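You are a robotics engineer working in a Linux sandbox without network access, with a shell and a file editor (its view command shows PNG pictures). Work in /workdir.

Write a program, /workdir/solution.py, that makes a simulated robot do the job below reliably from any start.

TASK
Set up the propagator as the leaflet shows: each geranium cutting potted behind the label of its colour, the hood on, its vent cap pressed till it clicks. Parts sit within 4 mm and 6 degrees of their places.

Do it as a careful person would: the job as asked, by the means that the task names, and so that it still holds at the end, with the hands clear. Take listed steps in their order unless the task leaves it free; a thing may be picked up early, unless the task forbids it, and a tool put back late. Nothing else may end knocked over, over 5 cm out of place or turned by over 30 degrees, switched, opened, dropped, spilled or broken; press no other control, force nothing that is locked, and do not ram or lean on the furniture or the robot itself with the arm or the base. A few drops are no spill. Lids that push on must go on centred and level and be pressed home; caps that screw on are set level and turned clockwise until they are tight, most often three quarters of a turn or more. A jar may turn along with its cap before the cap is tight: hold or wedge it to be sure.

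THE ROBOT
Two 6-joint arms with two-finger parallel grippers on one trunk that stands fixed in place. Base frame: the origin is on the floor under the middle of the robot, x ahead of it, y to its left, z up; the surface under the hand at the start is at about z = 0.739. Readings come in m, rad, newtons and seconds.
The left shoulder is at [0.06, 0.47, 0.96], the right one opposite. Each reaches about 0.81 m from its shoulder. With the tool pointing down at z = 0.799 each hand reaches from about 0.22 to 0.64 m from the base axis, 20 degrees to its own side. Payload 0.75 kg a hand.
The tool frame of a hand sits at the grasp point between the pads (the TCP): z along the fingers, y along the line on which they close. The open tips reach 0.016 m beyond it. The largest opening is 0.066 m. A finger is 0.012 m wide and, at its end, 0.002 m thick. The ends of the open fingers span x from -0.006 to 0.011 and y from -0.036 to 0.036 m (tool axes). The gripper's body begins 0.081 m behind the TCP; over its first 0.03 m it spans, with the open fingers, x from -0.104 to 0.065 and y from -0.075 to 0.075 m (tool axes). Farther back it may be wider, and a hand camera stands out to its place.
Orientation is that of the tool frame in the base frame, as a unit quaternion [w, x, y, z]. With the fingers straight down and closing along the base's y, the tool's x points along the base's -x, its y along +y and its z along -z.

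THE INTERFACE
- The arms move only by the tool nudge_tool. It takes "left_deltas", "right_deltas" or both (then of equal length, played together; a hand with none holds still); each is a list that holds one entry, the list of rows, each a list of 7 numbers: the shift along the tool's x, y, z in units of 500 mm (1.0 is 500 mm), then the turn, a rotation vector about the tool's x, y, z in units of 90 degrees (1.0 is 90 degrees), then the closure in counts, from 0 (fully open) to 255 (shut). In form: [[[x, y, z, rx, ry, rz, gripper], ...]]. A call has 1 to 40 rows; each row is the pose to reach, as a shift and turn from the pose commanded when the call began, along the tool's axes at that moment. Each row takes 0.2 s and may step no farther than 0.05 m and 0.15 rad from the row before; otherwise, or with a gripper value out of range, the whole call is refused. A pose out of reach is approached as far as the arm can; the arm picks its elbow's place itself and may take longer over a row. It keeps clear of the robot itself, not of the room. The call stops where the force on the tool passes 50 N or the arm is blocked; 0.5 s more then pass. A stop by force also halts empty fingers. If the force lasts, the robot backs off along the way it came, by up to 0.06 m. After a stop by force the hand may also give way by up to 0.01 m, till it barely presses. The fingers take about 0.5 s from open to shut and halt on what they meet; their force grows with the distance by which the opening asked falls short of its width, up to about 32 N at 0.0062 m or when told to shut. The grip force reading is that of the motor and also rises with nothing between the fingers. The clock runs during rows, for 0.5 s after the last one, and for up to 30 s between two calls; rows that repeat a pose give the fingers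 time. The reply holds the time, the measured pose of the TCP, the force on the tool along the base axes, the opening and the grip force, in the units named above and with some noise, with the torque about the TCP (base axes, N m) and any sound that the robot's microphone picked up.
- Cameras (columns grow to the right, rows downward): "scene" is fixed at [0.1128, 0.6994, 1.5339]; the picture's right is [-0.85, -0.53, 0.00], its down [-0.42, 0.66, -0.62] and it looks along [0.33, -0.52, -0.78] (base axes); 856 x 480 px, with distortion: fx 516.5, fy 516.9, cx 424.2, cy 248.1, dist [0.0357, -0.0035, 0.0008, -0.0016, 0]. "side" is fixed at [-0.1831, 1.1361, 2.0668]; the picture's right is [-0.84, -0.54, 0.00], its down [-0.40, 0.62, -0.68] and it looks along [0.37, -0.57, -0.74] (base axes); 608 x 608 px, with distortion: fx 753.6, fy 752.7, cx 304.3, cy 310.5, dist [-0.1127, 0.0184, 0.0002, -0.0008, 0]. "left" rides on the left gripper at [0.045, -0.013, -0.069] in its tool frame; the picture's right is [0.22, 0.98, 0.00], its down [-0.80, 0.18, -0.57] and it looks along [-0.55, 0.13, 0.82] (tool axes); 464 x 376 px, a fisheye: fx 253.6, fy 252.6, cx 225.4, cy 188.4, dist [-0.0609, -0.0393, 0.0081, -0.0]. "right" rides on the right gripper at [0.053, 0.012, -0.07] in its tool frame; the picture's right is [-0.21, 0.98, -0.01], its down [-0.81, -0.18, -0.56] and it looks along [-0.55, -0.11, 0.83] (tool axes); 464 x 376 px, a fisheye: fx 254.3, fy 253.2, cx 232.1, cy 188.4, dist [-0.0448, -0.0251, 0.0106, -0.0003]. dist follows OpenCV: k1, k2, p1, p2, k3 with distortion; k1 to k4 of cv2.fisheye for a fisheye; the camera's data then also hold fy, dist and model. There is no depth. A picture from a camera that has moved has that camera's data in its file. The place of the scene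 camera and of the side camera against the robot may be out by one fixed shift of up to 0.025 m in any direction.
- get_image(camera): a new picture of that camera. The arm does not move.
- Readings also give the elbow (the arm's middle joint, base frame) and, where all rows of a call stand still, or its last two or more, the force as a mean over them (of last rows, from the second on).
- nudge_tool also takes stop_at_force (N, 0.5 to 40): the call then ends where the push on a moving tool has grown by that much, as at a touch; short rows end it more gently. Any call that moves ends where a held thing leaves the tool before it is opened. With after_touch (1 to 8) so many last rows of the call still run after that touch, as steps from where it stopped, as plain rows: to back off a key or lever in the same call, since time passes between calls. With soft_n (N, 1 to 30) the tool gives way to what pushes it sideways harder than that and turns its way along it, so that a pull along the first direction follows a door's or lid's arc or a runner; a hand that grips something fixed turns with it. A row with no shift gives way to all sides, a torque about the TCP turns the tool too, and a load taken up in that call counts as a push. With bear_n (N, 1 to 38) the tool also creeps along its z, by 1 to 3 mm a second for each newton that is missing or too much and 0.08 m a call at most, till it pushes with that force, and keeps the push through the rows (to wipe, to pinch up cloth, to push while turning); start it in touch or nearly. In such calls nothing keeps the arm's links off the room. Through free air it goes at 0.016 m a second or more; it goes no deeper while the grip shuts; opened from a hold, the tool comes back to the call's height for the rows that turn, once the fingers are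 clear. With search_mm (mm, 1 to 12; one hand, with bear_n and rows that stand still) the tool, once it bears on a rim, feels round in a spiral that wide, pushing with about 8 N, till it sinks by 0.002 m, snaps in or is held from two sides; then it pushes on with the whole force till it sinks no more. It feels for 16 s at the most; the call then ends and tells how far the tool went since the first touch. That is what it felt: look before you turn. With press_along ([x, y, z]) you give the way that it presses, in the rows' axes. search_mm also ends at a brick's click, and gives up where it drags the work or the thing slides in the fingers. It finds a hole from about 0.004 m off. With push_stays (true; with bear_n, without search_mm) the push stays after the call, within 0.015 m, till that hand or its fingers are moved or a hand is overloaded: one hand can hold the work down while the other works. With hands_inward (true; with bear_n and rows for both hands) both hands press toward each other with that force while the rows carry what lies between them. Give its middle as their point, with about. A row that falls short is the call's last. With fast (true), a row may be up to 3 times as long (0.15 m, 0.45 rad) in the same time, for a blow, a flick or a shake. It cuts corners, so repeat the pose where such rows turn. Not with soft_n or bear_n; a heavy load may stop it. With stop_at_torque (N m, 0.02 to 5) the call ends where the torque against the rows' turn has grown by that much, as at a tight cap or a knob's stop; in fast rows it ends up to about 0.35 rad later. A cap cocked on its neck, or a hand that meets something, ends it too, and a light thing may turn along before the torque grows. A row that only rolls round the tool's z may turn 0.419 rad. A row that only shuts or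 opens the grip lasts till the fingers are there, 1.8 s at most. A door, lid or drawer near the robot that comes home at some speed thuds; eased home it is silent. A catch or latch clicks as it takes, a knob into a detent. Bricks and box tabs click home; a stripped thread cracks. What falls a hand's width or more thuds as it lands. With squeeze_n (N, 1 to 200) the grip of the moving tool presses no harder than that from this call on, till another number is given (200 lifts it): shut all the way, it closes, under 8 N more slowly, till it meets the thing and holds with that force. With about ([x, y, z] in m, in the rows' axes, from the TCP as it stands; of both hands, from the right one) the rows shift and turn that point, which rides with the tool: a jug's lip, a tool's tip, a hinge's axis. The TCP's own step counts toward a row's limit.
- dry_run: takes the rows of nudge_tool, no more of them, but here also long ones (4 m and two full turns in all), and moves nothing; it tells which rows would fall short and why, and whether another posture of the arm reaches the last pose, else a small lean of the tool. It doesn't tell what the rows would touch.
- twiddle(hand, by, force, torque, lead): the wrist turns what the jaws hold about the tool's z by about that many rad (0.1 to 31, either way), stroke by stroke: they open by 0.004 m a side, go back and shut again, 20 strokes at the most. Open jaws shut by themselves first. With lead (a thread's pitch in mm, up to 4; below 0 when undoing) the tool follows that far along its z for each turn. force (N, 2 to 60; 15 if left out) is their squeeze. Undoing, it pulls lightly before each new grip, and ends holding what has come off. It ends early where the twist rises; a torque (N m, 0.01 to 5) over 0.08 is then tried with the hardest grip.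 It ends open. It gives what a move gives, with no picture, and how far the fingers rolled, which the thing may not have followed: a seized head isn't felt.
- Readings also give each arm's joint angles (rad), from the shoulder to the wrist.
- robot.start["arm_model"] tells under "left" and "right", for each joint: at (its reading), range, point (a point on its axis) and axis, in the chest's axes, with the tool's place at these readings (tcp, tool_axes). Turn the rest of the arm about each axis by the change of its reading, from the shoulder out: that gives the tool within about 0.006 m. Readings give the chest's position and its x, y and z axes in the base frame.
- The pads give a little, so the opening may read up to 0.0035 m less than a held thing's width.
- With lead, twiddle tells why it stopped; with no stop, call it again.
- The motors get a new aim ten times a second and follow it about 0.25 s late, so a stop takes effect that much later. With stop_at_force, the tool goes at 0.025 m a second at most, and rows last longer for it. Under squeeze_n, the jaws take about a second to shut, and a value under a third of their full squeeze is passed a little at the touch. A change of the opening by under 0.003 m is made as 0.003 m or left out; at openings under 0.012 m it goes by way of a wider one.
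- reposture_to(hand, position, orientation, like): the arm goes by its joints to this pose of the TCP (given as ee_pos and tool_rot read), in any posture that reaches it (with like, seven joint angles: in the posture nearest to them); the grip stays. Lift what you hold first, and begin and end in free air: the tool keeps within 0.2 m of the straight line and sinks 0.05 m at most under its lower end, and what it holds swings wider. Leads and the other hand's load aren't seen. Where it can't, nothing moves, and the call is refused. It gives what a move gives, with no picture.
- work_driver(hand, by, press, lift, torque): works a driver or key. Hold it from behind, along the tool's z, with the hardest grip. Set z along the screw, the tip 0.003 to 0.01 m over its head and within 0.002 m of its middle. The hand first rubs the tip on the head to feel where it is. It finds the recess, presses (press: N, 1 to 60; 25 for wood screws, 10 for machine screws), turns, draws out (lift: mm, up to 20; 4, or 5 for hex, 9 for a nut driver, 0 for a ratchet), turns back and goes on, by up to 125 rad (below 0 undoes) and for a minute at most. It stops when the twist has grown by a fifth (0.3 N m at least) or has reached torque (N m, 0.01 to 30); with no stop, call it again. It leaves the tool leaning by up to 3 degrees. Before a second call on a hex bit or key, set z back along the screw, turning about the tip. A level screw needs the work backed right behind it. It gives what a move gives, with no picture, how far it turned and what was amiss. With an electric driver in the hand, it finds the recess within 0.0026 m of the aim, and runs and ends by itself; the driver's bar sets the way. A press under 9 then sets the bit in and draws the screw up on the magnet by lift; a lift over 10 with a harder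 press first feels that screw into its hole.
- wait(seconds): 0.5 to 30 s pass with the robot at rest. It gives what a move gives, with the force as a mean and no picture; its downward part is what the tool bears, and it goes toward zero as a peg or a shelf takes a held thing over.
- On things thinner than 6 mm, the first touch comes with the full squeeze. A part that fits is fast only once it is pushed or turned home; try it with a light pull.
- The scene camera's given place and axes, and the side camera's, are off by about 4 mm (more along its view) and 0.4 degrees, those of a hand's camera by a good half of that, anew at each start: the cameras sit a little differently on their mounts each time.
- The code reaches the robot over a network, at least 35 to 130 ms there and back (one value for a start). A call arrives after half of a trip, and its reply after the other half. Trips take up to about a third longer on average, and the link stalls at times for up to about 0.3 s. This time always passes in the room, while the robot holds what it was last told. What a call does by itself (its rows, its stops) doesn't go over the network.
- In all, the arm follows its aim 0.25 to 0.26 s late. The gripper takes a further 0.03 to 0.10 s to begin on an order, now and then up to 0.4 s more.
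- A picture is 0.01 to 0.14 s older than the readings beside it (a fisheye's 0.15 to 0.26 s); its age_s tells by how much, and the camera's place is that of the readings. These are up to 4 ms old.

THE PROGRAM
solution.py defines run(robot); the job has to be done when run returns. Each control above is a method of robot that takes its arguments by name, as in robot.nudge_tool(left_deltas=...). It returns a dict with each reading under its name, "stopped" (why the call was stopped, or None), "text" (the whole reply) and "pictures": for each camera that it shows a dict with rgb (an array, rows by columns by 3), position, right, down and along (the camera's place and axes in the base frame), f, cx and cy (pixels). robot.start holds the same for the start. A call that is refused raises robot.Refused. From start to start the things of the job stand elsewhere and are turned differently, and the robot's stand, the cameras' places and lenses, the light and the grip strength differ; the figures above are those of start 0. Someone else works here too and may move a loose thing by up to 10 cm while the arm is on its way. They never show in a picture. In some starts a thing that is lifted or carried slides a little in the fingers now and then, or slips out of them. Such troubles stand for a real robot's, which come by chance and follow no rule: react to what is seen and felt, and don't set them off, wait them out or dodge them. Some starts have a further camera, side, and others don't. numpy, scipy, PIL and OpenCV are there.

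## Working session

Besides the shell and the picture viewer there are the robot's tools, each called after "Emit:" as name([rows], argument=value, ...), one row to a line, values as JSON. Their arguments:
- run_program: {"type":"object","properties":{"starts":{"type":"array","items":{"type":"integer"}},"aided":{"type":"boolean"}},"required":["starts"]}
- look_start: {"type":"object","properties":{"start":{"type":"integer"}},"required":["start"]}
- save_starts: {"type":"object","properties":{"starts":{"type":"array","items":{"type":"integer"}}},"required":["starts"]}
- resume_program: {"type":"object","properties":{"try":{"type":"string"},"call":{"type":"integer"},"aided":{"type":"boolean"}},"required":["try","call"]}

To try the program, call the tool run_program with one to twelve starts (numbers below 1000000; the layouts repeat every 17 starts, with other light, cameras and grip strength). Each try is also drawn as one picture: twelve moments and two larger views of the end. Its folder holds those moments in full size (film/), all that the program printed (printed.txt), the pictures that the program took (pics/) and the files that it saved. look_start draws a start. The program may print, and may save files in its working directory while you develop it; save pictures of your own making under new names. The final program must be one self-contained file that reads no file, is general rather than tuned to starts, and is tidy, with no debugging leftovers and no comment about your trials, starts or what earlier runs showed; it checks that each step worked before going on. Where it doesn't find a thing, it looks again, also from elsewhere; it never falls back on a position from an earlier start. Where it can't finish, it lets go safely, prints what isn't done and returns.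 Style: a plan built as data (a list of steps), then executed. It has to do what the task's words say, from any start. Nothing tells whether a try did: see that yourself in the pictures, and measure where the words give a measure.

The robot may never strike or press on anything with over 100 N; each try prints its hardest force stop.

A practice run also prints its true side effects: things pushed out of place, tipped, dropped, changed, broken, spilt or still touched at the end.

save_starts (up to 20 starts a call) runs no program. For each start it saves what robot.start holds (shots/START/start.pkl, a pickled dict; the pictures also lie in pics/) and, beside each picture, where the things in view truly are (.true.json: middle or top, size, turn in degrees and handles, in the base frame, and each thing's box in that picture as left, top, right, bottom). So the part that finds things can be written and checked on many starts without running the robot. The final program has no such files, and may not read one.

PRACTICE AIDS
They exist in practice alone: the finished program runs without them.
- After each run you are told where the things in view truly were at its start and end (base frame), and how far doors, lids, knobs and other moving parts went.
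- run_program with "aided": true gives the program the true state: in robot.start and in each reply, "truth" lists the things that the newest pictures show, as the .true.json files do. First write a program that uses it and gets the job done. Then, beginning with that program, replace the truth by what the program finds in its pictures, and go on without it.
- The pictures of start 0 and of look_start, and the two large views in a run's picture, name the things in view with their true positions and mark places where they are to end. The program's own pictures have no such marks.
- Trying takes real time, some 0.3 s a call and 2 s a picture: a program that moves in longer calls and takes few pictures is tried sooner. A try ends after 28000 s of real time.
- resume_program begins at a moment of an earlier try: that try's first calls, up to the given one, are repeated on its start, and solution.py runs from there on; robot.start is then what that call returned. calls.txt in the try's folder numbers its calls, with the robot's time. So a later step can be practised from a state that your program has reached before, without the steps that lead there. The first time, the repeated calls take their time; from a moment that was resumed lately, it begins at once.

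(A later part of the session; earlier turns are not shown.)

```bash
cd /workdir && cat src/55_scene.py src/60_survey.py
```

```text
# ---------------------------------------------------------------- the table and what is on it

TABLE_HEIGHT = 0.739
LEAFLET_ORDER = ("red", "white", "pink", "purple")  # from the robot's left to its right
WELL_SEEN = 0.5
ROUND = 24


@dataclass(frozen=True)
class Grip:
    """Where the pads hold a thing (mm), the hand's yaw against it (degrees), and gaps between the pads (mm)."""
    point: tuple
    yaw: float
    width: float
    opening: float
    parting: float
    drawback: float = 0.0


@dataclass(frozen=True, eq=False)
class Kind:
    """How a kind of part is handled. Heights are mm above its seat.

    A stage of the way in tells where the leading corner is: its height, how far it is past its place along and
    across the part (mm), and by how many degrees it leads along and across."""
    turns: int  # how many turns about its upright axis leave it the same
    grips: tuple = ()
    squeeze: float = 0.0
    pace: float = 0.15  # m/s at which it is carried
    way_in: tuple = ()
    release: float = 0.0
    play: float = 2.0  # how far off it may be at the first stage
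    visibility: float = WELL_SEEN  # the least share of its edges that a picture shows
    tumbles: tuple = ()  # tilts in which it comes to rest when it falls over


BASE = Kind(2, visibility=0.4)
RACK = Kind(2, visibility=0.4)
GRID = Kind(1, tuple(Grip((0, POT_ROW, 5.5), yaw, 20, 36, 30) for yaw in (90, -90)), squeeze=25,
            way_in=((16, -3, -3, 1.7, 5), (7.5, -3, -3, 1.7, 5), (7.5, 2.5, -3, 1.7, 5), (7.5, 1.7, -3, 0, 5),
                    (7.5, 1, 3, 0, 5), (6.5, 0.5, 1.7, 0, 0)),
            play=1.5, visibility=0.75)
POT = Kind(ROUND, (Grip((0, 0, 47), 0, 56, 66, 64),), squeeze=12, way_in=((33,),), release=2, tumbles=(78, 180))
CUTTING = Kind(ROUND, (Grip((0, 0, 36), 0, 38, 62, 58),), squeeze=6, way_in=((52,),), release=22,
               visibility=0.4, tumbles=(83,))
LABEL = Kind(2, (Grip((0, 0, 54), 0, 3, 22, 10), Grip((0, 0, 54), 90, 18, 32, 26, drawback=20)), squeeze=30,
             way_in=((32, -1.2, -0.7, 10), (25, -1.2, -0.7, 10), (25, -1.2, 0.7, 10), (25, 1.2, 0.7, 10), (24, 0.8, 0.5)),
             release=2, play=0.9, visibility=0.4, tumbles=(90,))
HOOD = Kind(1, tuple(Grip((0, 0, 107), yaw + skew, 49, 64, 60, abs(skew)) for skew in (0, -16, 16) for yaw in (90, -90)),
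            squeeze=32, pace=0.06,
            way_in=((11, -5.5, -5.5, 2, 5), (2.5, -5.5, -5.5, 2, 5), (2.5, 4, -5.5, 2, 5), (2.5, 3, -5.5, 0, 5),
                    (2.5, 1.5, 4, 0, 5), (2, 1, 2.5, 0, 0)),
            play=2.5, visibility=0.3)
CAP = Kind(ROUND, (Grip((0, 0, 13), 0, 31, 48, 42),), squeeze=25,
           way_in=((9, -3.5, 0, 12), (1.5, -3.5, 0, 12), (1.5, 3, 0, 12), (1, 2)),
           release=-1, play=0.9, visibility=0.3, tumbles=(46, 180))


class Part(Thing):
    def __init__(self, world, name, shape, kind):
        super().__init__(world, name, shape)
        self.kind = kind
        self.last_parent = self.last_pose = None

    def lose(self):
        if self.root().parent:
            for part in self.family():
                part.last_pose = part.pose
        self.last_parent, self.parent = self.parent or self.last_parent, None

    def turns(self):
        return [turn(Z * angle) for angle in np.linspace(0, 2 * math.pi, self.kind.turns, endpoint=False)]

    def rest(self, tilt=0, height=0):
        """The part's pose, at the nominal size, when it rests with that tilt on a level so many mm over the table."""
        tilted = turn(X * tilt * DEG)
        corners = self.shape.solids[0].corners if self.kind is CUTTING else self.shape.corners
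        return raised(tilted, (height - moved(tilted, corners)[:, 2].min()) * MM)

    def lay(self, parent, where):
        """Let the part ride on a parent, at a pose given in the base frame."""
        local = inverse(parent.pose) @ where
        local[:3, 3] /= self.world.size if isinstance(parent, Thing) else 1
        self.put(parent, local, np.zeros(6))

    def doubt(self, shift, tilt):
        """Allow that the part has moved on its parent by about so many mm and degrees, in the ways that it can."""
        if self.parent is self.world.table:
            about, freedom = pose(self.middle), [1, 1, 0.3 * (self.kind is LABEL), 0, 0, 1]
        elif isinstance(self.parent, Thing):
            about, freedom = pose(self.middle), np.ones(6)
        else:
            about, freedom = self.parent.pose @ pose(FINGERTIP), [1, 0.3, 1, 0.6, 1, 0.3]
        step = inverse(self.pose) @ about
        axes = step[:3, :3]
        root = np.block([[axes, np.cross(step[:3, 3], axes.T).T], [0 * axes, axes]]) * spread(shift, tilt) * freedom
        root[5] *= self.kind.turns != ROUND
        self.belief.loosen(self.own, root)

    def family(self):
        """The part and all that rides on it."""
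        return [self] + [rider for part in self.world.parts.values() if part.parent is self for rider in part.family()]

    def root(self):
        return self.parent.root() if isinstance(self.parent, Part) else self


class World:
    def __init__(self, robot):
        self.robot = robot
        self.belief = belief = Belief()
        self.size_index = belief.add([0.03], 0.98)[0]
        height = belief.add([0.012], TABLE_HEIGHT)
        self.table = Frame(belief, height, lambda state: pose(Z * state[height]))
        self.tabletop = np.array([[0, 0, 1]])  # bounds of the area that is known to be table
        self.arms = {side: Arm(self, robot, side) for side in ("left", "right")}
        self.fixed_cameras = {name: self._fixed_camera(Picture(name, data))
                              for name, data in robot.start["pictures"].items() if name not in self.arms}
        colours = sorted(LEAFLET_ORDER, key="white".__eq__)
        kit = [("base", base_shape(), BASE), ("grid", grid_shape(), GRID),
               *((f"{colour} pot", pot_shape(), POT) for colour in colours),
               ("hood", hood_shape(), HOOD), ("rack", rack_shape(), RACK), ("cap", cap_shape(), CAP),
               *((f"{colour} cutting", cutting_shape(colour), CUTTING) for colour in colours),
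               *((f"{colour} label", label_shape(colour), LABEL) for colour in colours)]
        self.parts = {name: Part(self, name, shape, kind) for name, shape, kind in kit}

    def _fixed_camera(self, picture):
        error = self.belief.add(spread(13, 0.5))
        return Frame(self.belief, error, lambda state: picture.told @ twist(state[error]))

    @property
    def size(self):
        return self.belief.mean[self.size_index]

    def known(self):
        return [part for part in self.parts.values() if part.root().parent]

    def standing(self):
        return [part for part in self.known() if all(part is not arm.held for arm in self.arms.values())]

    def obstacles(self, *exempt):
        return [(part.shape, part.model) for part in self.standing() if part not in exempt]

    def ceiling(self):
        """A height that clears everything on the table."""
        tops = [moved(model, shape.corners)[:, 2].max() for shape, model in self.obstacles()]
        return max([self.table.pose[2, 3] + 0.115, *tops]) + 0.025

    def make_room(self, arm):
        for other in self.arms.values():
            if other is not arm:
                other.park()

    def picture(self, camera):
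        return self.situate(Picture(camera, self.robot.get_image(camera=camera)["pictures"][camera]))

    def situate(self, picture):
        picture.camera = self.fixed_cameras.get(picture.name) or self.arms[picture.name].camera()
        picture.screens = [part for arm in self.arms.values() for part in arm.screens(picture.name)]
        return picture

    def fit(self, picture, things, needed=0.0):
        """Fit things together, leaving out those that the picture doesn't bear out.

        Gives the share of their edges that was found, or None if they aren't in view."""
        fit = Fit(self, picture, things).search().refine()
        if not fit.edges:
            return None
        support = fit.support
        overall = np.average(list(support.values()), weights=[edges.share.sum() for edges in fit.edges.values()])
        if overall >= needed:
            borne_out = [thing for thing in support if support[thing] >= min(WELL_SEEN, needed or 1)]
            if len(borne_out) < len(support):
                fit.keep(borne_out).refine((2.5, 2))
            if fit.edges:
                fit.accept()
        return overall

    def track(self, picture, part):
        """Follow a part with all that rides on it, searching wider if need be. False if it is gone, None if out of view."""
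        for shift, tilt, margin in ((0, 0, 0), (8, 4, 0.1)):
            cov = self.belief.cov.copy()
            part.doubt(shift, tilt)
            needed = part.kind.visibility + margin
            support = self.fit(picture, part.family(), needed)
            if support is None and not shift:
                return None
            if support is not None and support >= needed:
                return True
            self.belief.cov = cov
        return False


# ---------------------------------------------------------------- finding things by their colours

# Ranges of hue (degrees), chroma and brightness, all taken against the grey of the table.
ANY = (-999, 999)
SHADES = {
    "clay": ((9, 29), (0.45, 9), ANY), "red": ((-14, 19), (0.6, 9), ANY), "pink": ((-55, -9), (0.3, 0.78), ANY),
    "purple": ((-115, -58), (0.22, 9), ANY), "white": (ANY, (-1, 0.25), (0.35, 9)), "yellow": ((42, 70), (0.3, 9), (0, 9)),
    "green": ((108, 183), (0.1, 9), (-9, 0.1)), "wood": ((22, 52), (0.22, 0.62), (-9, 0.2)),
    "dark": (ANY, (-1, 0.6), (-9, -0.5)), "pale": (ANY, (-1, 0.18), (0.15, 9)), "clear": (ANY, (-1, 0.3), (0.1, 9)),
    "glint": (ANY, (-1, 0.25), (0.5, 9)),
}
SOFTNESS = (7, 0.08, 0.4)
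CELL = 3 * MM
MAP_CORNER, MAP_CELLS = np.array([0.17, -0.5]), (230, 460)
CONVINCING = 0.22


class View:
    """A picture made ready for looking up colours at points in the room."""

    def __init__(self, world, picture):
        self.picture, self.camera = picture, picture.camera.pose
        rows, columns = picture.rgb.shape[:2]
        pixels = np.stack(np.meshgrid(np.arange(0, columns, 4), np.arange(0, rows, 4)), -1)
        self.rays = picture.rays(pixels) @ self.camera[:3, :3].T
        self.depth = np.full(pixels.shape[:2], np.inf)
        self.hide(picture.screens, 6)
        spots = np.stack(np.meshgrid(np.arange(0.3, 0.7, 0.01), np.arange(-0.2, 0.6, 0.01), world.table.pose[2, 3]), -1)
        pixels, seen = self.locate(spots.reshape(-1, 3))
        grey = np.median(lookup(picture.plain, pixels[seen]) if seen.sum() > 100 else picture.plain[picture.usable > 0], 0)
        colour = np.log(((picture.plain - 16) / np.maximum(grey - 16, 1) + 0.125) / 1.125)
        warm, green = colour @ [1, -0.5, -0.5], colour @ [0, 0.866, -0.866]
        hue = (np.degrees(np.arctan2(green, warm)) + 150) % 360 - 150
        self.features = np.float32([hue, np.hypot(warm, green), colour.mean(2)])

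    def hide(self, placed, margin):
        hits = first_hits(placed, self.camera[:3, 3], self.rays.reshape(-1, 3), margin)[0]
        self.depth = np.minimum(self.depth, hits.reshape(self.depth.shape))

    def locate(self, points):
        """Pixels of points, and whether nothing known hides them."""
        local = moved(inverse(self.camera), points)
        pixels = self.picture.project(local)
        columns, rows = np.clip(np.round(pixels / 4), 0, np.array(self.depth.shape[::-1]) - 1).astype(int).T
        return pixels, (self.depth[rows, columns] > np.linalg.norm(local, axis=-1)) & self.picture.shows(pixels)

    def likeness(self, shade):
        """How much each pixel has a shade, from 0 to 1. White is brighter than the table nearby; a glint is a thin bright line."""
        hue, chroma, brightness = self.features
        if shade == "white":
            weight = np.exp(-(brightness / 0.25) ** 2 - (chroma / 0.15) ** 2)
            level = cv2.GaussianBlur(weight * brightness, (0, 0), 16) / (cv2.GaussianBlur(weight, (0, 0), 16) + 0.01)
            brightness = 2.5 * (brightness - level)
        if shade == "glint":
            brightness = 5 * cv2.morphologyEx(cv2.dilate(brightness, np.ones((3, 3))), cv2.MORPH_TOPHAT, np.ones((11, 11)))
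        result = 1
        for feature, (low, high), soft in zip((hue, chroma, brightness), SHADES[shade], SOFTNESS):
            result = result * np.clip(np.minimum(feature - low, high - feature) / soft + 0.5, 0, 1)
        return cv2.dilate(result.astype(np.float32), np.ones((3, 3)), iterations=int(shade in LEAFLET_ORDER))


class Survey:
    """Slides a part's swatches over maps of the table that tell, level by level, where the pictures agree on a shade."""

    def __init__(self, world, pictures, known):
        self.world = world
        self.views = [View(world, picture) for picture in pictures]
        self.allow_for(known)

    def allow_for(self, parts):
        self.likeness, self.layers = {}, {}
        for view in self.views:
            view.hide([(part.shape, part.model) for part in parts], 1.5)

    def evidence(self, shade, points):
        if shade not in self.likeness:
            self.likeness[shade] = [view.likeness(shade) for view in self.views]
        total = count = 0
        for view, likeness in zip(self.views, self.likeness[shade]):
            pixels, seen = view.locate(points)
            seen &= points[:, 2] > self.world.table.pose[2, 3] - CELL
            total, count = total + lookup(likeness, pixels) * seen, count + seen
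        return total / np.maximum(count, min(len(self.views), 2.5)), count > 0

    def layer(self, shade, level):
        if (shade, level) not in self.layers:
            cells = np.indices(MAP_CELLS).reshape(2, -1).T * CELL + MAP_CORNER
            points = np.c_[cells, np.full(len(cells), self.world.table.pose[2, 3] + level * 2 * CELL)]
            self.layers[shade, level] = np.pad(self.evidence(shade, points)[0].reshape(MAP_CELLS).astype(np.float32), 80)
        return self.layers[shade, level]

    def _mean_map(self, shade, points):
        total = 0
        for x, y, level in np.round(points / [CELL, CELL, 2 * CELL]).astype(int) + [80, 80, 0]:
            total = total + self.layer(shade, level)[x:x + MAP_CELLS[0], y:y + MAP_CELLS[1]]
        return total / len(points)

    def search(self, part, rests, near, radius):
        """Likely poses, with their scores, of a part that rests in one of these ways, expected within a radius of a point."""
        world, places = self.world, []
        score, which = np.full(MAP_CELLS, -1.0), np.zeros(MAP_CELLS, int)
        for rest in rests:
            arc = 2 * math.pi / (part.kind.turns if abs(rest[2, 2]) > 0.99 else 1)
            centred = pose((rest[:3, 3] - moved(rest, part.shape.middle * MM) * [1, 1, 0]) * world.size, rest[:3, :3])
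            for yaw in np.arange(0, arc, min(15 * DEG, 9 / part.shape.radius)):
                places.append(turn(Z * yaw) @ centred)
                here = np.min([self._mean_map(shade, moved(places[-1], inside[:, :3] * MM * world.size))
                               - self._mean_map(shade, moved(places[-1], outside[:, :3] * MM * world.size))
                               for shade, inside, outside in part.shape.swatches], 0)
                which[here > score] = len(places) - 1
                score = np.maximum(score, here)
        cells = np.moveaxis(np.indices(MAP_CELLS), 0, 2) * CELL + MAP_CORNER
        score -= np.maximum(0, np.linalg.norm(cells - near[:2], axis=2) - radius) * 2
        found = []
        for _ in range(8):
            peak = np.unravel_index(score.argmax(), score.shape)
            found.append((score[peak], world.table.pose @ pose([*cells[peak], 0]) @ places[which[peak]]))
            score[np.linalg.norm(cells - cells[peak], axis=2) < 18 * MM] = -1
        return found

    def score(self, part):
        """How well the pictures show a part where it is believed to be."""
        scores = []
        for shade, *samples in part.shape.swatches:
            (inside, seen), (outside, _) = (self.evidence(shade, moved(part.model, each[:, :3])) for each in samples)
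            scores += [inside[seen].mean() - outside.mean()] if seen.any() else []
        return min(scores, default=CONVINCING)
```

```bash
cd /workdir && cat src/65_lookout.py src/70_handling.py
```

```text
AHEAD = np.array([0.5, 0.15, TABLE_HEIGHT])
# Where each hand's camera is aimed, from the base's middle (m), with the hand's swerve and pitch (degrees).
OUTLOOKS = {
    "right": [(-0.07, -0.1, 0, 0), (-0.13, -0.22, 0, 10), (-0.09, -0.22, 55, -10), (-0.02, -0.24, -55, 10), (0.08, -0.22, 0, 15)],
    "left": [(-0.07, 0.1, 0, 0), (0.12, 0, 0, 15), (0.05, 0.15, -55, 10), (-0.02, 0.2, 55, -10), (0.08, 0.3, 0, -10),
             (0.06, 0.28, -65, -15)],
}


class Lookout:
    """Finds the parts, at first and whenever one is not where it was thought to be."""

    def __init__(self, world):
        self.world = world

    def fixed_pictures(self):
        for arm in self.world.arms.values():
            arm.park()
        return [self.world.picture(camera) for camera in sorted(self.world.fixed_cameras)]

    def picture_of(self, arm, point, swerve, pitch, distance=0.3):
        self.world.make_room(arm)
        arm.travel(arm.view(point, swerve * DEG, pitch * DEG, distance))
        return self.world.picture(arm.side)

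    def first_survey(self):
        """Calibrate all cameras on the large parts, then find the rest in all pictures together."""
        world, parts = self.world, self.world.parts
        pictures = self.fixed_pictures()
        for picture in pictures:
            self.register(picture)
        for side, outlooks in OUTLOOKS.items():
            for x, y, swerve, pitch in outlooks:
                middle = parts["base"].middle if parts["base"].parent else AHEAD
                pictures.append(self.picture_of(world.arms[side], middle + [x, y, 0], swerve, pitch))
                self.register(pictures[-1])
            world.fit(pictures[-1], world.arms[side].fingers)
        self.find(pictures, [part for part in parts.values() if not part.parent])
        feet = [moved(part.model, part.shape.corners)[:, :2] for part in world.known()]
        if feet:
            world.tabletop = ConvexHull(np.vstack(feet)).equations

    def register(self, picture):
        """Fit a picture to the known parts, and take up further landmarks that it shows beyond doubt."""
        world = self.world
        known = world.known()
        if known and (world.fit(picture, known, WELL_SEEN) or 0) < WELL_SEEN:
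            return
        for part in world.parts.values():
            if part.kind in (BASE, GRID, POT) and not part.parent:
                score, place = Survey(world, [picture], world.known()).search(part, [part.rest()], *self.whereabouts(part))[0]
                self.suppose(part, place)
                fit = Fit(world, picture, [part]).search()
                part.doubt(40, 15)
                if score > CONVINCING and fit.refine().support.get(part, 0) > max(0.65, part.kind.visibility):
                    fit.accept()
                else:
                    part.parent = None

    def whereabouts(self, part):
        """A point and a radius within which a part is to be expected."""
        parts = self.world.parts
        if part.last_parent:
            return part.last_pose[:3, 3], 0.2
        if part.kind is LABEL and parts["rack"].parent:
            return parts["rack"].middle, 0.13
        return (parts["base"].middle, 0.42) if parts["base"].parent else (AHEAD, 0.5)

    def find(self, pictures, parts, fallen=False):
        """Take up those parts whose colours and edges agree with the pictures at some pose."""
        world, belief = self.world, self.world.belief
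        survey = Survey(world, pictures, world.standing())
        for part in parts:
            levels = {RACK_PLATE * (part.kind is LABEL), *[0, 36] * fallen}
            candidates = [each for tilt in (0, *part.kind.tumbles * fallen)
                          for each in survey.search(part, [part.rest(tilt, level) for level in levels], *self.whereabouts(part))]
            if part.last_parent in world.known():
                self.suppose(part, part.last_pose)
                candidates.insert(0, (survey.score(part) + CONVINCING, part.last_pose))
            twins = [other.middle for other in world.standing() if other.kind is part.kind and other is not part]
            before, best, to_beat = (belief.mean, belief.cov), None, CONVINCING + WELL_SEEN
            for score, place in candidates:
                if score > max(CONVINCING / 2, to_beat - 1):
                    belief.mean, belief.cov = map(np.copy, before)
                    support = self.adopt(pictures, part, place)
                    is_taken = any(np.linalg.norm(twin - part.middle) < 15 * MM for twin in twins)
                    if score + support > to_beat and (support > WELL_SEEN or place is part.last_pose) and not is_taken:
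                        best, to_beat = place, score + support
            belief.mean, belief.cov = before
            part.parent = None
            if best is not None:
                self.adopt(pictures, part, best)
                survey.allow_for([part])

    def suppose(self, part, place):
        world, rack = self.world, self.world.parts["rack"]
        if part.kind is LABEL and lean(place) < 0.1 and rack.parent and np.linalg.norm(place[:3, 3] - rack.middle) < 0.1:
            place = pose(place[:3, 3], rack.pose[:3, :3])
        if part.kind in (BASE, HOOD) and place[1, 0] > 0:
            place = place @ turn(Z * math.pi)
        part.lay(part.last_parent if place is part.last_pose else world.table, place)
        part.doubt(4, 300 / part.shape.radius)

    def adopt(self, pictures, part, place):
        """Take a part to be near a pose and fit it to the nearest pictures. Gives the share of its edges that they show."""
        self.suppose(part, place)
        supports = []
        for picture in sorted(pictures, key=lambda each: np.linalg.norm(each.camera.pose[:3, 3] - part.middle) / each.focal[0]):
            for arm in self.world.arms.values():
                arm.forget_jitter()
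            support = self.world.fit(picture, part.family(), part.kind.visibility) if len(supports) < 5 else None
            supports += [] if support is None else [support]
        return sum(supports) / max(2, len(supports))

    def colour_score(self, pictures, part):
        others = [other for other in self.world.standing() if other is not part]
        return Survey(self.world, pictures, others).score(part)

    def check(self, picture, part, doubt):
        """Follow a part that may have moved by about so many mm, or give it up as lost."""
        part.doubt(doubt, doubt / 2)
        tracked = self.world.track(picture, part)
        if not tracked:
            needed = 0.1 if tracked is None else 0.4 if part.kind.visibility < WELL_SEEN else math.inf
            if self.colour_score([picture], part) < needed:
                part.lose()
                raise Trouble(f"the {part.name} is not where it was")
        return picture

    def shows(self, picture, part):
        support = Fit(self.world, picture, [part]).refine().support.get(part, 0)
        return support > part.kind.visibility + 0.1 or self.colour_score([picture], part) > 0.4

    def confirm(self, arm, parts):
        """See that parts are where they are thought to be, from further sides if need be. Those that aren't are lost."""
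        root = parts[0].root()
        try:
            for swerve in (None, -40, 40, 0):
                if swerve is None:
                    picture = self.world.picture(arm.side)
                else:
                    picture = self.picture_of(arm, parts[0].middle, swerve, 0, 0.22)
                self.check(picture, root, 2)
                parts = [part for part in parts if not self.shows(picture, part)]
                if not parts:
                    return
            raise Trouble(f"the {parts[0].name} is not seen in its place")
        finally:
            for part in parts[::-1]:
                part.lose()

    def find_again(self):
        """Look for the parts whose places aren't known, from more and more sides."""
        world = self.world
        pictures = self.fixed_pictures()
        for part in world.parts.values():
            for offset in ((0, 0, 0), (-0.1, 0.12, 0), (0.05, -0.15, 0)):
                if part.parent or part.kind is RACK:
                    break
                point = self.whereabouts(part)[0] + offset
                point[2] = world.table.pose[2, 3] + 0.03
                free = [arm for arm in world.arms.values() if not arm.held]
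                arm = min(free, key=lambda each: np.linalg.norm(each.shoulder[:3, 3] - point))
                pictures += [self.picture_of(arm, point, swerve, pitch) for swerve, pitch in ((-60, -5), (0, -20), (60, -5))]
                self.find(pictures, [part], fallen=bool(part.kind.tumbles))


# ---------------------------------------------------------------- choosing how to hold and carry a part

PITCHES = np.array([0, 7, -7, 14, -14, 21, -21, 28, -28, 34, 40, 45, 50, 55, 60, 65, 70]) * DEG
TURNING_PITCHES = np.array([90, -90, 45, -45, 35, -35, 55, -55, 70, -70, 110, -110, 130, -130, 20, -20, 180]) * DEG
PAD_DEPTH = 4 * MM
DETOUR = 10.0


@dataclass
class Seat:
    """Where a part is to go: on which parent, and at what pose on it in a kit of the nominal size."""
    parent: object
    local: np.ndarray

    def pose(self, world):
        scale = world.size if isinstance(self.parent, Part) else 1
        return self.parent.pose @ pose(self.local[:3, 3] * scale, self.local[:3, :3])


@dataclass
class Hold:
    cost: float
    arm: Arm = None
    grip: Grip = None
    tool: np.ndarray = None  # in the part's frame
    seat: Seat = None


def awkwardness(arm, tool, gap, obstacles):
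    """The cost of a tool pose: tilt, nearness to the joints' limits and to other things. Infinite if it can't be had."""
    leeway = min(arm.leeway(tool), arm.leeway(raised(tool, 0.06)))
    if leeway < 0.02:
        return math.inf
    parts = hand_parts(tool, gap)
    room = clearance(parts, obstacles)
    body, *fingers = ((moved(model, shape.corners)[:, 2].min() - arm.world.table.pose[2, 3]) / MM for shape, model in parts)
    room = min(room, body)
    if room < 1.5 or min(fingers) < -3:
        return math.inf
    tilt = math.pi - lean(tool)
    stretch = max(0.0, np.linalg.norm(moved(tool, -Z * HAND) - arm.shoulder[:3, 3]) - 0.5)
    return ((tilt / 0.4) ** 2 + (stretch / 0.035) ** 2 + (max(0.0, 0.25 - leeway) / 0.12) ** 2 + (6 / room) ** 2
            + 0.04 * arm.joints_for(tool)[5] ** 2)


def choose_hold(world, part, start, seat, bound=math.inf, foreseen=()):
    """The easiest way to take a part at a pose and let it go at a seat, if there is one that costs less than a bound."""
    to_come = [(other.shape, other_seat.pose(world) @ inverse(other.pose) @ other.model) for other, other_seat in foreseen]
    around_start, around_goal = (world.obstacles(part, each, *dict(foreseen)) + to_come for each in (part.parent, seat.parent))
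    goal = raised(seat.pose(world), part.kind.release * MM * isinstance(seat.parent, Part))
    pitches = PITCHES if max(lean(start), lean(goal)) < 0.3 else TURNING_PITCHES
    best = Hold(bound)
    for grip, pitch, arm in itertools.product(part.kind.grips, pitches, world.arms.values()):
        if grip.drawback + 2 * (pitch / 0.4) ** 2 * (pitches is PITCHES) >= best.cost:
            continue
        plain = hand_pose(np.array(grip.point) * MM * world.size, grip.yaw * DEG, pitch) @ pose(Z * PAD_DEPTH)
        tools = [each @ plain for each in part.turns()]
        leaving = grip.drawback + min(awkwardness(arm, goal @ tool, grip.parting * MM, around_goal) for tool in tools)
        for tool in tools if leaving < best.cost else ():
            cost = leaving + awkwardness(arm, start @ tool, grip.opening * MM, around_start)
            if cost < best.cost:
                best = Hold(cost, arm, grip, tool, seat)
    return best


def stopovers(world, part):
    """A few free places on the table where a part can be put down to be taken anew."""
    shoulders = np.array([arm.shoulder[:2, 3] for arm in world.arms.values()])
    spots = np.indices(np.array(MAP_CELLS) // 5).reshape(2, -1).T * 5 * CELL + MAP_CORNER
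    reaches = np.linalg.norm(spots[:, None] - shoulders, axis=2)
    rests = [turn(Z * heading(part.pose)) @ part.rest()] * (part.kind is not LABEL)
    if lean(part.pose) > 0.3 and part.kind.tumbles:
        rests += [turn(Z * yaw * DEG) @ part.rest(part.kind.tumbles[0]) for yaw in range(0, 360, 60)]
    obstacles = world.obstacles(part)

    def is_free(seat, room):
        model = in_mm(seat.pose(world))
        overhang = (moved(model, part.shape.corners)[:, :2] @ world.tabletop[:, :2].T + world.tabletop[:, 2]).max()
        return overhang < -0.015 * (part.kind is not HOOD) and clearance([(part.shape, model)], obstacles, room) >= room

    for rest, remoteness, room in itertools.product(rests, (reaches.max(1), *abs(reaches.T - 0.4)), (25, 60)):
        seats = (Seat(world.table, pose([*spot, rest[2, 3] * world.size], rest[:3, :3])) for spot in spots[remoteness.argsort()])
        yield from itertools.islice((seat for seat in seats if is_free(seat, room)), 1)


def choose_route(world, part, seat, detour=DETOUR, foreseen=()):
    """The hold with which a part starts for its seat: directly, or toward a stopover if that is worth the detour."""
    best = choose_hold(world, part, part.pose, seat, foreseen=foreseen)
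    bound = best.cost - detour
    for stop in stopovers(world, part) if best.cost > DETOUR + 3 else ():
        first = choose_hold(world, part, part.pose, stop, bound)
        if first.arm:
            second = choose_hold(world, part, stop.pose(world), seat, bound - first.cost, foreseen)
            if second.arm:
                best, bound = first, first.cost + second.cost
    return best
```

```bash
cd /workdir && cat src/75_worker.py src/80_plan.py; cat src/25_kit.py
```

```text
# ---------------------------------------------------------------- taking and seating parts

CORNERS = [np.array(signs) for signs in ((1, 1), (-1, -1), (1, -1), (-1, 1))]
PRESSES = (8, 14, 20, 26, 32, 38)


class Worker:
    def __init__(self, world):
        self.world = world
        self.lookout = Lookout(world)
        self.hold = self.origin = None

    def take(self, part, hold):
        """Grip a part and lift it, unless it turns out to have moved."""
        world, arm = self.world, hold.arm

        def short_of_it(distance):
            return part.pose @ hold.tool @ pose(-Z * distance * MM)

        def has_moved(doubt):
            before = part.middle
            self.lookout.check(world.picture(arm.side), part, doubt)
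            return np.linalg.norm(part.middle - before) > (4 + 3 * doubt) * MM

        world.make_room(arm)
        arm.open_to(WIDEST)
        arm.travel(arm.facing(part.middle, short_of_it(0), 0.22))
        if has_moved(4):
            return
        arm.open_to(hold.grip.opening * MM)
        arm.travel(short_of_it(60))
        if has_moved(1):
            return
        arm.follow([short_of_it(22)])
        if has_moved(1):
            return
        for distance in (9, 0):
            arm.follow([short_of_it(distance)], GENTLE)
        arm.shut(part.kind.squeeze)
        if not -5 < arm.gap / MM - hold.grip.width * world.size < 3 or arm.gap < 0.7 * MM:
            part.lose()
            raise Trouble(f"the fingers missed the {part.name}")
        shortfall = (inverse(arm.tool.pose) @ short_of_it(0))[:3, 3] * [1, 0, 1]
        self.hold, arm.held = hold, part
        for each in world.arms.values():
            each.clicked = False
        self.origin = Seat(world.table, inverse(world.table.pose) @ part.pose)
        part.put(arm.tool, pose(shortfall) @ inverse(hold.tool), np.zeros(6))
        arm.follow([raised(arm.tool.pose, 0.04)], GENTLE)
        self.watch(3)

    def watch(self, doubt, target=None):
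        """Look at the held part, and at what is to take it."""
        arm = self.hold.arm
        picture = self.world.picture(arm.side)
        if target:
            self.lookout.check(picture, target.root(), 2 * doubt)
        if arm.held.kind is not CUTTING:
            arm.held.doubt(doubt / 2, doubt)
            self.world.track(picture, arm.held)

    def tool_for(self, goal):
        arm = self.hold.arm
        return goal @ inverse(arm.held.pose) @ arm.tool.pose

    def insert(self, facing, attempt):
        """Lower the held part into its seat along its way in. True if it went home."""
        world, arm, seat = self.world, self.hold.arm, self.hold.seat
        part, kind = arm.held, arm.held.kind
        foot = part.shape.corners[part.shape.corners[:, 2] < 1] * MM * world.size
        axes = turn(Z * heading(inverse(part.pose) @ arm.tool.pose) * (kind.turns == ROUND))

        def goal(corner, height, along=0.0, across=0.0, cant_along=0.0, cant_across=0.0):
            pivot = np.r_[corner * foot[:, :2].max(0), 0]
            cant = np.cross(Z, np.r_[corner * (cant_along, cant_across), 0]) * DEG
            place = np.r_[corner * (along, across), height] * MM * world.size
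            return seat.pose(world) @ facing @ axes @ pose(place + pivot, rotation(cant)) @ pose(-pivot) @ axes.T

        def move(speed, *stages):
            """Gives how far the foot's corners stay from the last stage."""
            goals = [goal(leading, *stage) for stage in stages]
            arm.follow([pose(trim) @ self.tool_for(each) for each in goals], speed, touching=True)
            return moved(part.pose, foot) - moved(goals[-1], foot)

        hover, *sweep = kind.way_in
        corners = sorted(CORNERS, key=lambda corner: -arm.leeway(self.tool_for(goal(corner, *hover))))
        leading, trim = corners[attempt % 2], np.zeros(3)
        for gain in (0.7, 0.5, 0.4):
            move(GENTLE, (hover[0] + 14, *hover[1:]), hover)
            if kind.play < 1:
                self.watch(0.1, seat.parent)
            miss = (part.pose - goal(leading, *hover))[:3, 3]
            trim -= gain * miss
            if np.abs(miss @ (part.pose @ axes)[:3, :2]).max() < kind.play * MM:
                break
        if sweep:
            trim[2] -= min(0.7 * move(CREEP, sweep[0])[:, 2].mean(), kind.play * MM)
            move(CREEP, *sweep)
        level = kind.way_in[-1][0]
        heights = np.linspace(level, kind.release, math.ceil((level - kind.release) / 10) + 1)[1:]
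        return all(move(GENTLE, (height,))[:, 2].max() < 4.5 * MM for height in heights)

    def deliver(self):
        world, hold = self.world, self.hold
        arm, part, seat = hold.arm, hold.arm.held, hold.seat
        obstacles = world.obstacles(part, seat.parent)
        facing = min(part.turns() if lean(seat.local) < 0.3 else [np.eye(4)], key=lambda each: awkwardness(
            arm, self.tool_for(raised(seat.pose(world), part.kind.release * MM) @ each), hold.grip.parting * MM, obstacles))

        def above(height):
            return self.tool_for(raised(seat.pose(world), height * MM) @ facing)

        world.make_room(arm)
        if seat.parent is world.table:
            arm.travel(above(25))
            self.watch(1)
            for height in (8, -1):
                arm.follow([above(height)], GENTLE, touching=height < 0)
        else:
            outlook = part.kind.way_in[0][0] + 30
            arm.travel(above(outlook))
            for attempt in range(6):
                self.watch(1.5, seat.parent)
                if self.insert(facing, attempt):
                    break
                arm.follow([raised(arm.tool.pose, 0.02), above(outlook)])
            else:
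                raise Trouble(f"the {part.name} doesn't go into its place")
        part.lay(seat.parent, seat.pose(world) @ facing)
        self.hold = arm.held = None
        arm.let_go(hold.grip.parting * MM)
        part.doubt(3, 3)
        self.lookout.confirm(arm, [part])

    def is_seated(self, part, seat):
        if part.parent is not seat.parent or not part.root().parent:
            return False
        off = inverse(seat.pose(self.world)) @ part.pose
        return np.linalg.norm(off[:3, 3]) < 4 * MM and lean(off) < 6 * DEG

    def survey(self):
        self.lookout.first_survey()
        return True

    def seat(self, part, seat):
        if not self.hold and not self.is_seated(part, seat):
            hold = choose_route(self.world, part, seat)
            if not hold.arm:
                part.lose()
                raise Trouble(f"no hand can get at the {part.name}")
            self.take(part, hold)
        if self.hold:
            self.deliver()
        return self.is_seated(part, seat)

    def stage(self, part, seat, foreseen):
        """Bring a part to a handier place if other parts, once seated, would stand in the way."""
        if not self.hold:
            hold = choose_route(self.world, part, seat, 0, foreseen)
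            if not hold.arm or hold.seat is seat:
                return True
            self.take(part, hold)
        if not self.hold:
            return False
        self.deliver()
        return True

    def inspect(self, base):
        """Look once more at all that rides on the base. What isn't seen there is lost, for the next steps to mend."""
        arm = min(self.world.arms.values(), key=lambda each: np.linalg.norm(each.shoulder[:3, 3] - base.middle))
        self.world.make_room(arm)
        arm.travel(arm.view(base.middle, distance=0.25))
        riders = base.family()[1:]
        for part in riders:
            part.doubt(2, 1)
        with contextlib.suppress(Trouble):
            self.lookout.confirm(arm, riders)
        return True

    def press(self, part):
        """Press on the middle of a part with the shut fingertips, harder and harder until it clicks."""
        world = self.world

        def over(height, yaw, pitch):
            return hand_pose(moved(part.model, Z * part.shape.corners[:, 2].max()) + Z * height * MM, yaw, pitch)

        obstacles = world.obstacles(part)
        arm, *attitude = min(itertools.product(world.arms.values(), np.arange(0, 360, 15) * DEG, PITCHES),
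                             key=lambda way: awkwardness(way[0], over(0, *way[1:]), 0, obstacles))
        world.make_room(arm)
        arm.open_to(WIDEST)
        arm.travel(over(40, *attitude))
        part.doubt(1, 2)
        self.lookout.check(world.picture(arm.side), part.root(), 1)
        arm.shut(32)
        for height in (15, 3):
            arm.follow([over(height, *attitude)], GENTLE)
        arm.press_down(PRESSES)
        arm.travel(over(60, *attitude))
        arm.open_to(WIDEST)
        part.doubt(3, 3)
        self.lookout.confirm(arm, [part])
        return any(each.clicked for each in world.arms.values())

    def withdraw(self):
        """Put back what a hand still holds, and take the hands clear."""
        if self.hold:
            self.hold.seat = self.origin
            self.deliver()
        for arm in self.world.arms.values():
            arm.park()
        return True

    def recover(self):
        """Free the hands of what they no longer hold, and look for what has gone astray."""
        if self.hold and self.hold.arm.gap / MM < max(0.7, self.hold.grip.width - 15):
            self.hold.arm.held.lose()
            self.hold.arm.held = self.hold = None
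        for arm in self.world.arms.values():
            if not arm.held:
                arm.open_to(WIDEST)
        self.lookout.find_again()


# ---------------------------------------------------------------- the job

ATTEMPTS = 8


@dataclass
class Step:
    action: str  # a method of Worker, which tells whether the step is seen to be done
    arguments: tuple = ()

    def parts(self):
        return [each.parent if isinstance(each, Seat) else each for each in self.arguments[:2]]

    def __str__(self):
        return " ".join([self.action, *(part.name for part in self.parts()[:1])])


def make_plan(world):
    """The leaflet's steps. Labels in the rack's groove come last: a jolt to the rack would topple the others."""
    parts, row = world.parts, list(zip(LEAFLET_ORDER, PLACES))

    def on(part, parent, *place):
        return parts[part], Seat(parts[parent], pose(np.array(place) * MM))

    def is_grooved(label):
        return bool(parts["rack"].parent and label.parent and abs((inverse(parts["rack"].pose) @ label.pose)[1, 3]) < 6 * MM)

    grid = on("grid", "base", 0, 0, 28)
    pots = [on(f"{colour} pot", "grid", x, POT_ROW, -20) for colour, x in row[::-1]]
    cuttings = [on(f"{colour} cutting", f"{colour} pot", 0, 0, 4.5) for colour, _ in row]
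    labels = [on(f"{colour} label", "grid", x, LABEL_ROW, -20) for colour, x in row[::-1]]
    labels.sort(key=lambda job: is_grooved(job[0]))
    hood, cap = on("hood", "base", 0, 0, 40), on("cap", "hood", VENT, 0, 93)
    return [
        *(Step("seat", job) for job in (grid, *pots)),
        Step("stage", (*hood, cuttings)),
        *(Step("seat", job) for job in (*cuttings, *labels)),
        Step("stage", (*on("cap", "base", VENT, 0, 133), [hood])),
        Step("inspect", (parts["base"],)),
        *(Step("seat", job) for job in (grid, *pots, *cuttings, *labels, hood, cap)),
        Step("press", (parts["cap"],)),
    ]


def carry_out(worker, step):
    """Work at a step until it is seen to be done. False if that doesn't come about."""
    def is_ready():
        return all(part.root().parent for part in step.parts())

    troubled = False
    for _ in range(ATTEMPTS):
        try:
            if troubled or not is_ready():
                worker.recover()
            troubled = False
            if is_ready() and getattr(worker, step.action)(*step.arguments):
                return True
        except (Trouble, worker.world.robot.Refused) as trouble:
            print(f"{step}: {trouble}")
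            troubled = True
    return False


def run(robot):
    worker = Worker(World(robot))
    carry_out(worker, Step("survey"))
    plan = make_plan(worker.world)
    left_over = list(itertools.dropwhile(lambda step: carry_out(worker, step), plan))
    carry_out(worker, Step("withdraw"))
    print("Not done: " + ", ".join(dict.fromkeys(map(str, left_over))) if left_over else "The propagator is set up.")
COLOURS = {
    "table": (125, 130, 130), "grid": (138, 148, 150), "shade": (100, 105, 105), "slot": (55, 58, 58),
    "green": (25, 48, 32), "mat": (80, 78, 74), "clay": (140, 76, 56), "hollow": (80, 42, 30),
    "soil": (42, 36, 32), "leaf": (50, 90, 45), "red": (150, 30, 35), "white": (190, 190, 175),
    "pink": (190, 90, 140), "purple": (85, 45, 140), "yellow": (210, 175, 55), "wood": (100, 80, 58),
    "hand": (42, 45, 52), "band": (40, 48, 46), "clear": (140, 160, 168),
}
TINTS = {name: np.log(np.array(rgb) + 16.0) for name, rgb in COLOURS.items()}

PLACES = (-102, -34, 34, 102)  # along the grid, from left to right
POT_ROW, LABEL_ROW, VENT, RACK_PLATE = 12, -37, 90, 6


def frame_of(material, outer, inner, heights, spacing):
    """Four boxes round a rectangle."""
    boxes = []
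    for side in (-1, 1):
        boxes.append(box(material, (-outer[0], outer[0]), (side * inner[1], side * outer[1]), heights, spacing))
        boxes.append(box(material, (side * inner[0], side * outer[0]), (-outer[1], outer[1]), heights, spacing))
    return boxes


def base_shape():
    solids = [*frame_of("green", (151, 61), (148, 58), (37, 47), 9),
              *frame_of("green", (149, 59), (143, 53), (38, 39.5), math.inf),
              *frame_of("green", (145, 55), (142, 52), (9, 40), 9),
              *(box("green", (side * 136, side * 142), (-52, 52), (9, 28), 9) for side in (-1, 1)),
              box("green", (-145, 145), (-55, 55), (0, 8), 9), box("mat", (-144, 144), (-54, 54), (5, 9))]
    around = np.vstack([rectangle((110, 12), 30, (8, 0)), rectangle((185, 90), 30, (6, 3))])
    return Shape(0.45, solids, swatches=[("green", rectangle((145, 55), 30, (10, 5)), around)], faint=True)


def grid_shape():
    marks = [(rectangle((141, 51), 8, (30, 14)), "grid", "shade")]
    plate, around = [rectangle((134, 44), 8, (10, 4))], [rectangle((152, 62), 8, (6, 4))]
    for x in PLACES:
        marks.append((circle(24.1, 8, 20, (x, POT_ROW), -1), "grid", "shade"))
        marks.append((rectangle((9.5, 2), 8, (5, 1), (x, LABEL_ROW), -1), "grid", "slot"))
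        plate.append(circle(3, 8, 2, (x, -22)))
        around.append(circle(15, 8, 6, (x, POT_ROW)))
    return Shape(0.08, [box("grid", (-141, 141), (-51, 51), (0, 8))], marks, [("pale", np.vstack(plate), np.vstack(around))])


def pot_shape():
    solids = [Cone("clay", (18.7, 27.8), (0, 47.5), (20, 5)), Cone("clay", (28.5, 28.5), (47.5, 52), (32, 1))]
    return Shape(0.3, solids, [(circle(23.5, 52, 24, outward=-1), "clay", "hollow")],
                 [("clay", np.vstack([circle(22, 48, 10), circle(13, 8, 5)]), np.vstack([circle(40, 48, 10), circle(34, 8, 6)]))])


def cutting_shape(colour):
    solids = [Cone("soil", (14.4, 19.8), (0, 40.6), (24, 6)), Cone("leaf", (4, 4), (40.6, 92)),
              Cone("leaf", (21, 24), (57, 79)), Cone(colour, (11, 9), (92, 101))]
    return Shape(0.4, solids, swatches=[(colour, circle(3, 96, 4), circle(20, 96, 8)),
                                        ("dark", np.vstack([circle(9, 8, 5), circle(12, 30, 5)]), circle(36, 18, 10))])


def label_shape(colour):
    """A white label's face may be as grey as the table: it is known by its bright top."""
    def lines(ys, zs):
        return np.vstack([stroke((-8, y, z), (8, y, z), Z, 3) for y in ys for z in zs])

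    solids = [box(colour, (-8.9, 8.9), (-1.45, 1.45), (0, 62), 4.2)]
    sides = [np.vstack([stroke((x, y, 30), (x, y, 85), Z, 3) for y in (-10, 10)]) for x in (-18, 18)]
    if colour != "white":
        return Shape(0.12, solids, swatches=[(colour, lines([0], (36, 50, 58, 62)), side) for side in sides])
    return Shape(0.12, solids, [(rectangle((8.9, 1.45), 62, (5, 1)), colour, "table")],
                 [("glint", lines([0], (60, 63)), side) for side in sides])


def hood_shape():
    solids = [*frame_of("band", (146.3, 56.3), (145.6, 55.6), (0, 7.8), 11),
              box("clear", (-146, 146), (-56, 56), (7.8, 96), 13), box("green", (-24, 24), (-6.8, 6.8), (96.6, 114.7), 4)]
    vent = [(circle(12, 98, 24, (VENT, 0), -1), "clear", "shade"), (circle(16, 98, 24, (VENT, 0)), "clear", "table")]
    return Shape(0.5, solids, vent,
                 [("green", stroke((-22, 0, 108), (22, 0, 108), Z, 5), rectangle((40, 24), 108, (4, 2))),
                  ("clear", rectangle((134, 46), 96, (10, 4)), rectangle((165, 75), 96, (10, 4)))])


def cap_shape():
    solids = [Cone("yellow", (8.4, 8.4), (0, 7.3), (16, 1)), Cone("yellow", (15.5, 15.5), (7.3, 17.4), (28, 2))]
    return Shape(0.35, solids, swatches=[("yellow", circle(10, 13, 8), circle(25, 13, 10))])


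def rack_shape():
    rails = [box("wood", (-100, 100), (side * 2, side * 8), (RACK_PLATE, 26)) for side in (-1, 1)]
    around = [rectangle((100, 36), 6, (8, 0)), *(stroke((x, -18, 6), (x, 18, 6), Z, 5) for x in (-116, 116))]
    return Shape(0.4, [box("wood", (-100, 100), (-20, 20), (0, RACK_PLATE), 9), *rails],
                 [(rectangle((100, 2), 26, (14, 0), outward=-1), "wood", "soil")],
                 [("wood", rectangle((94, 14), 6, (12, 2)), side) for side in around])


def finger_shape(side):
    """One finger in the tool's axes, its pad at y = 0."""
    def section(xs, ys, z):
        return corners_of(xs, side * np.array(ys), (z,))

    tip, waist = section((-0.85, 9.1), (0, 1.68), 15.85), section((-16.47, 17.72), (4.29, 20.87), -28)
    root = [(x, side * y, z) for y in (5.8, 21.5)
            for x, z in ((-22, -44), (19, -41), (30, -50), (33, -57), (31, -64), (31, -81), (-19, -81), (-25, -57))]
    return Shape(0.1, [Hull("hand", tip + waist, 3), Hull("hand", waist + section((-22.5, 21), (5.9, 21.5), -45)),
                  Hull("hand", root)])
```

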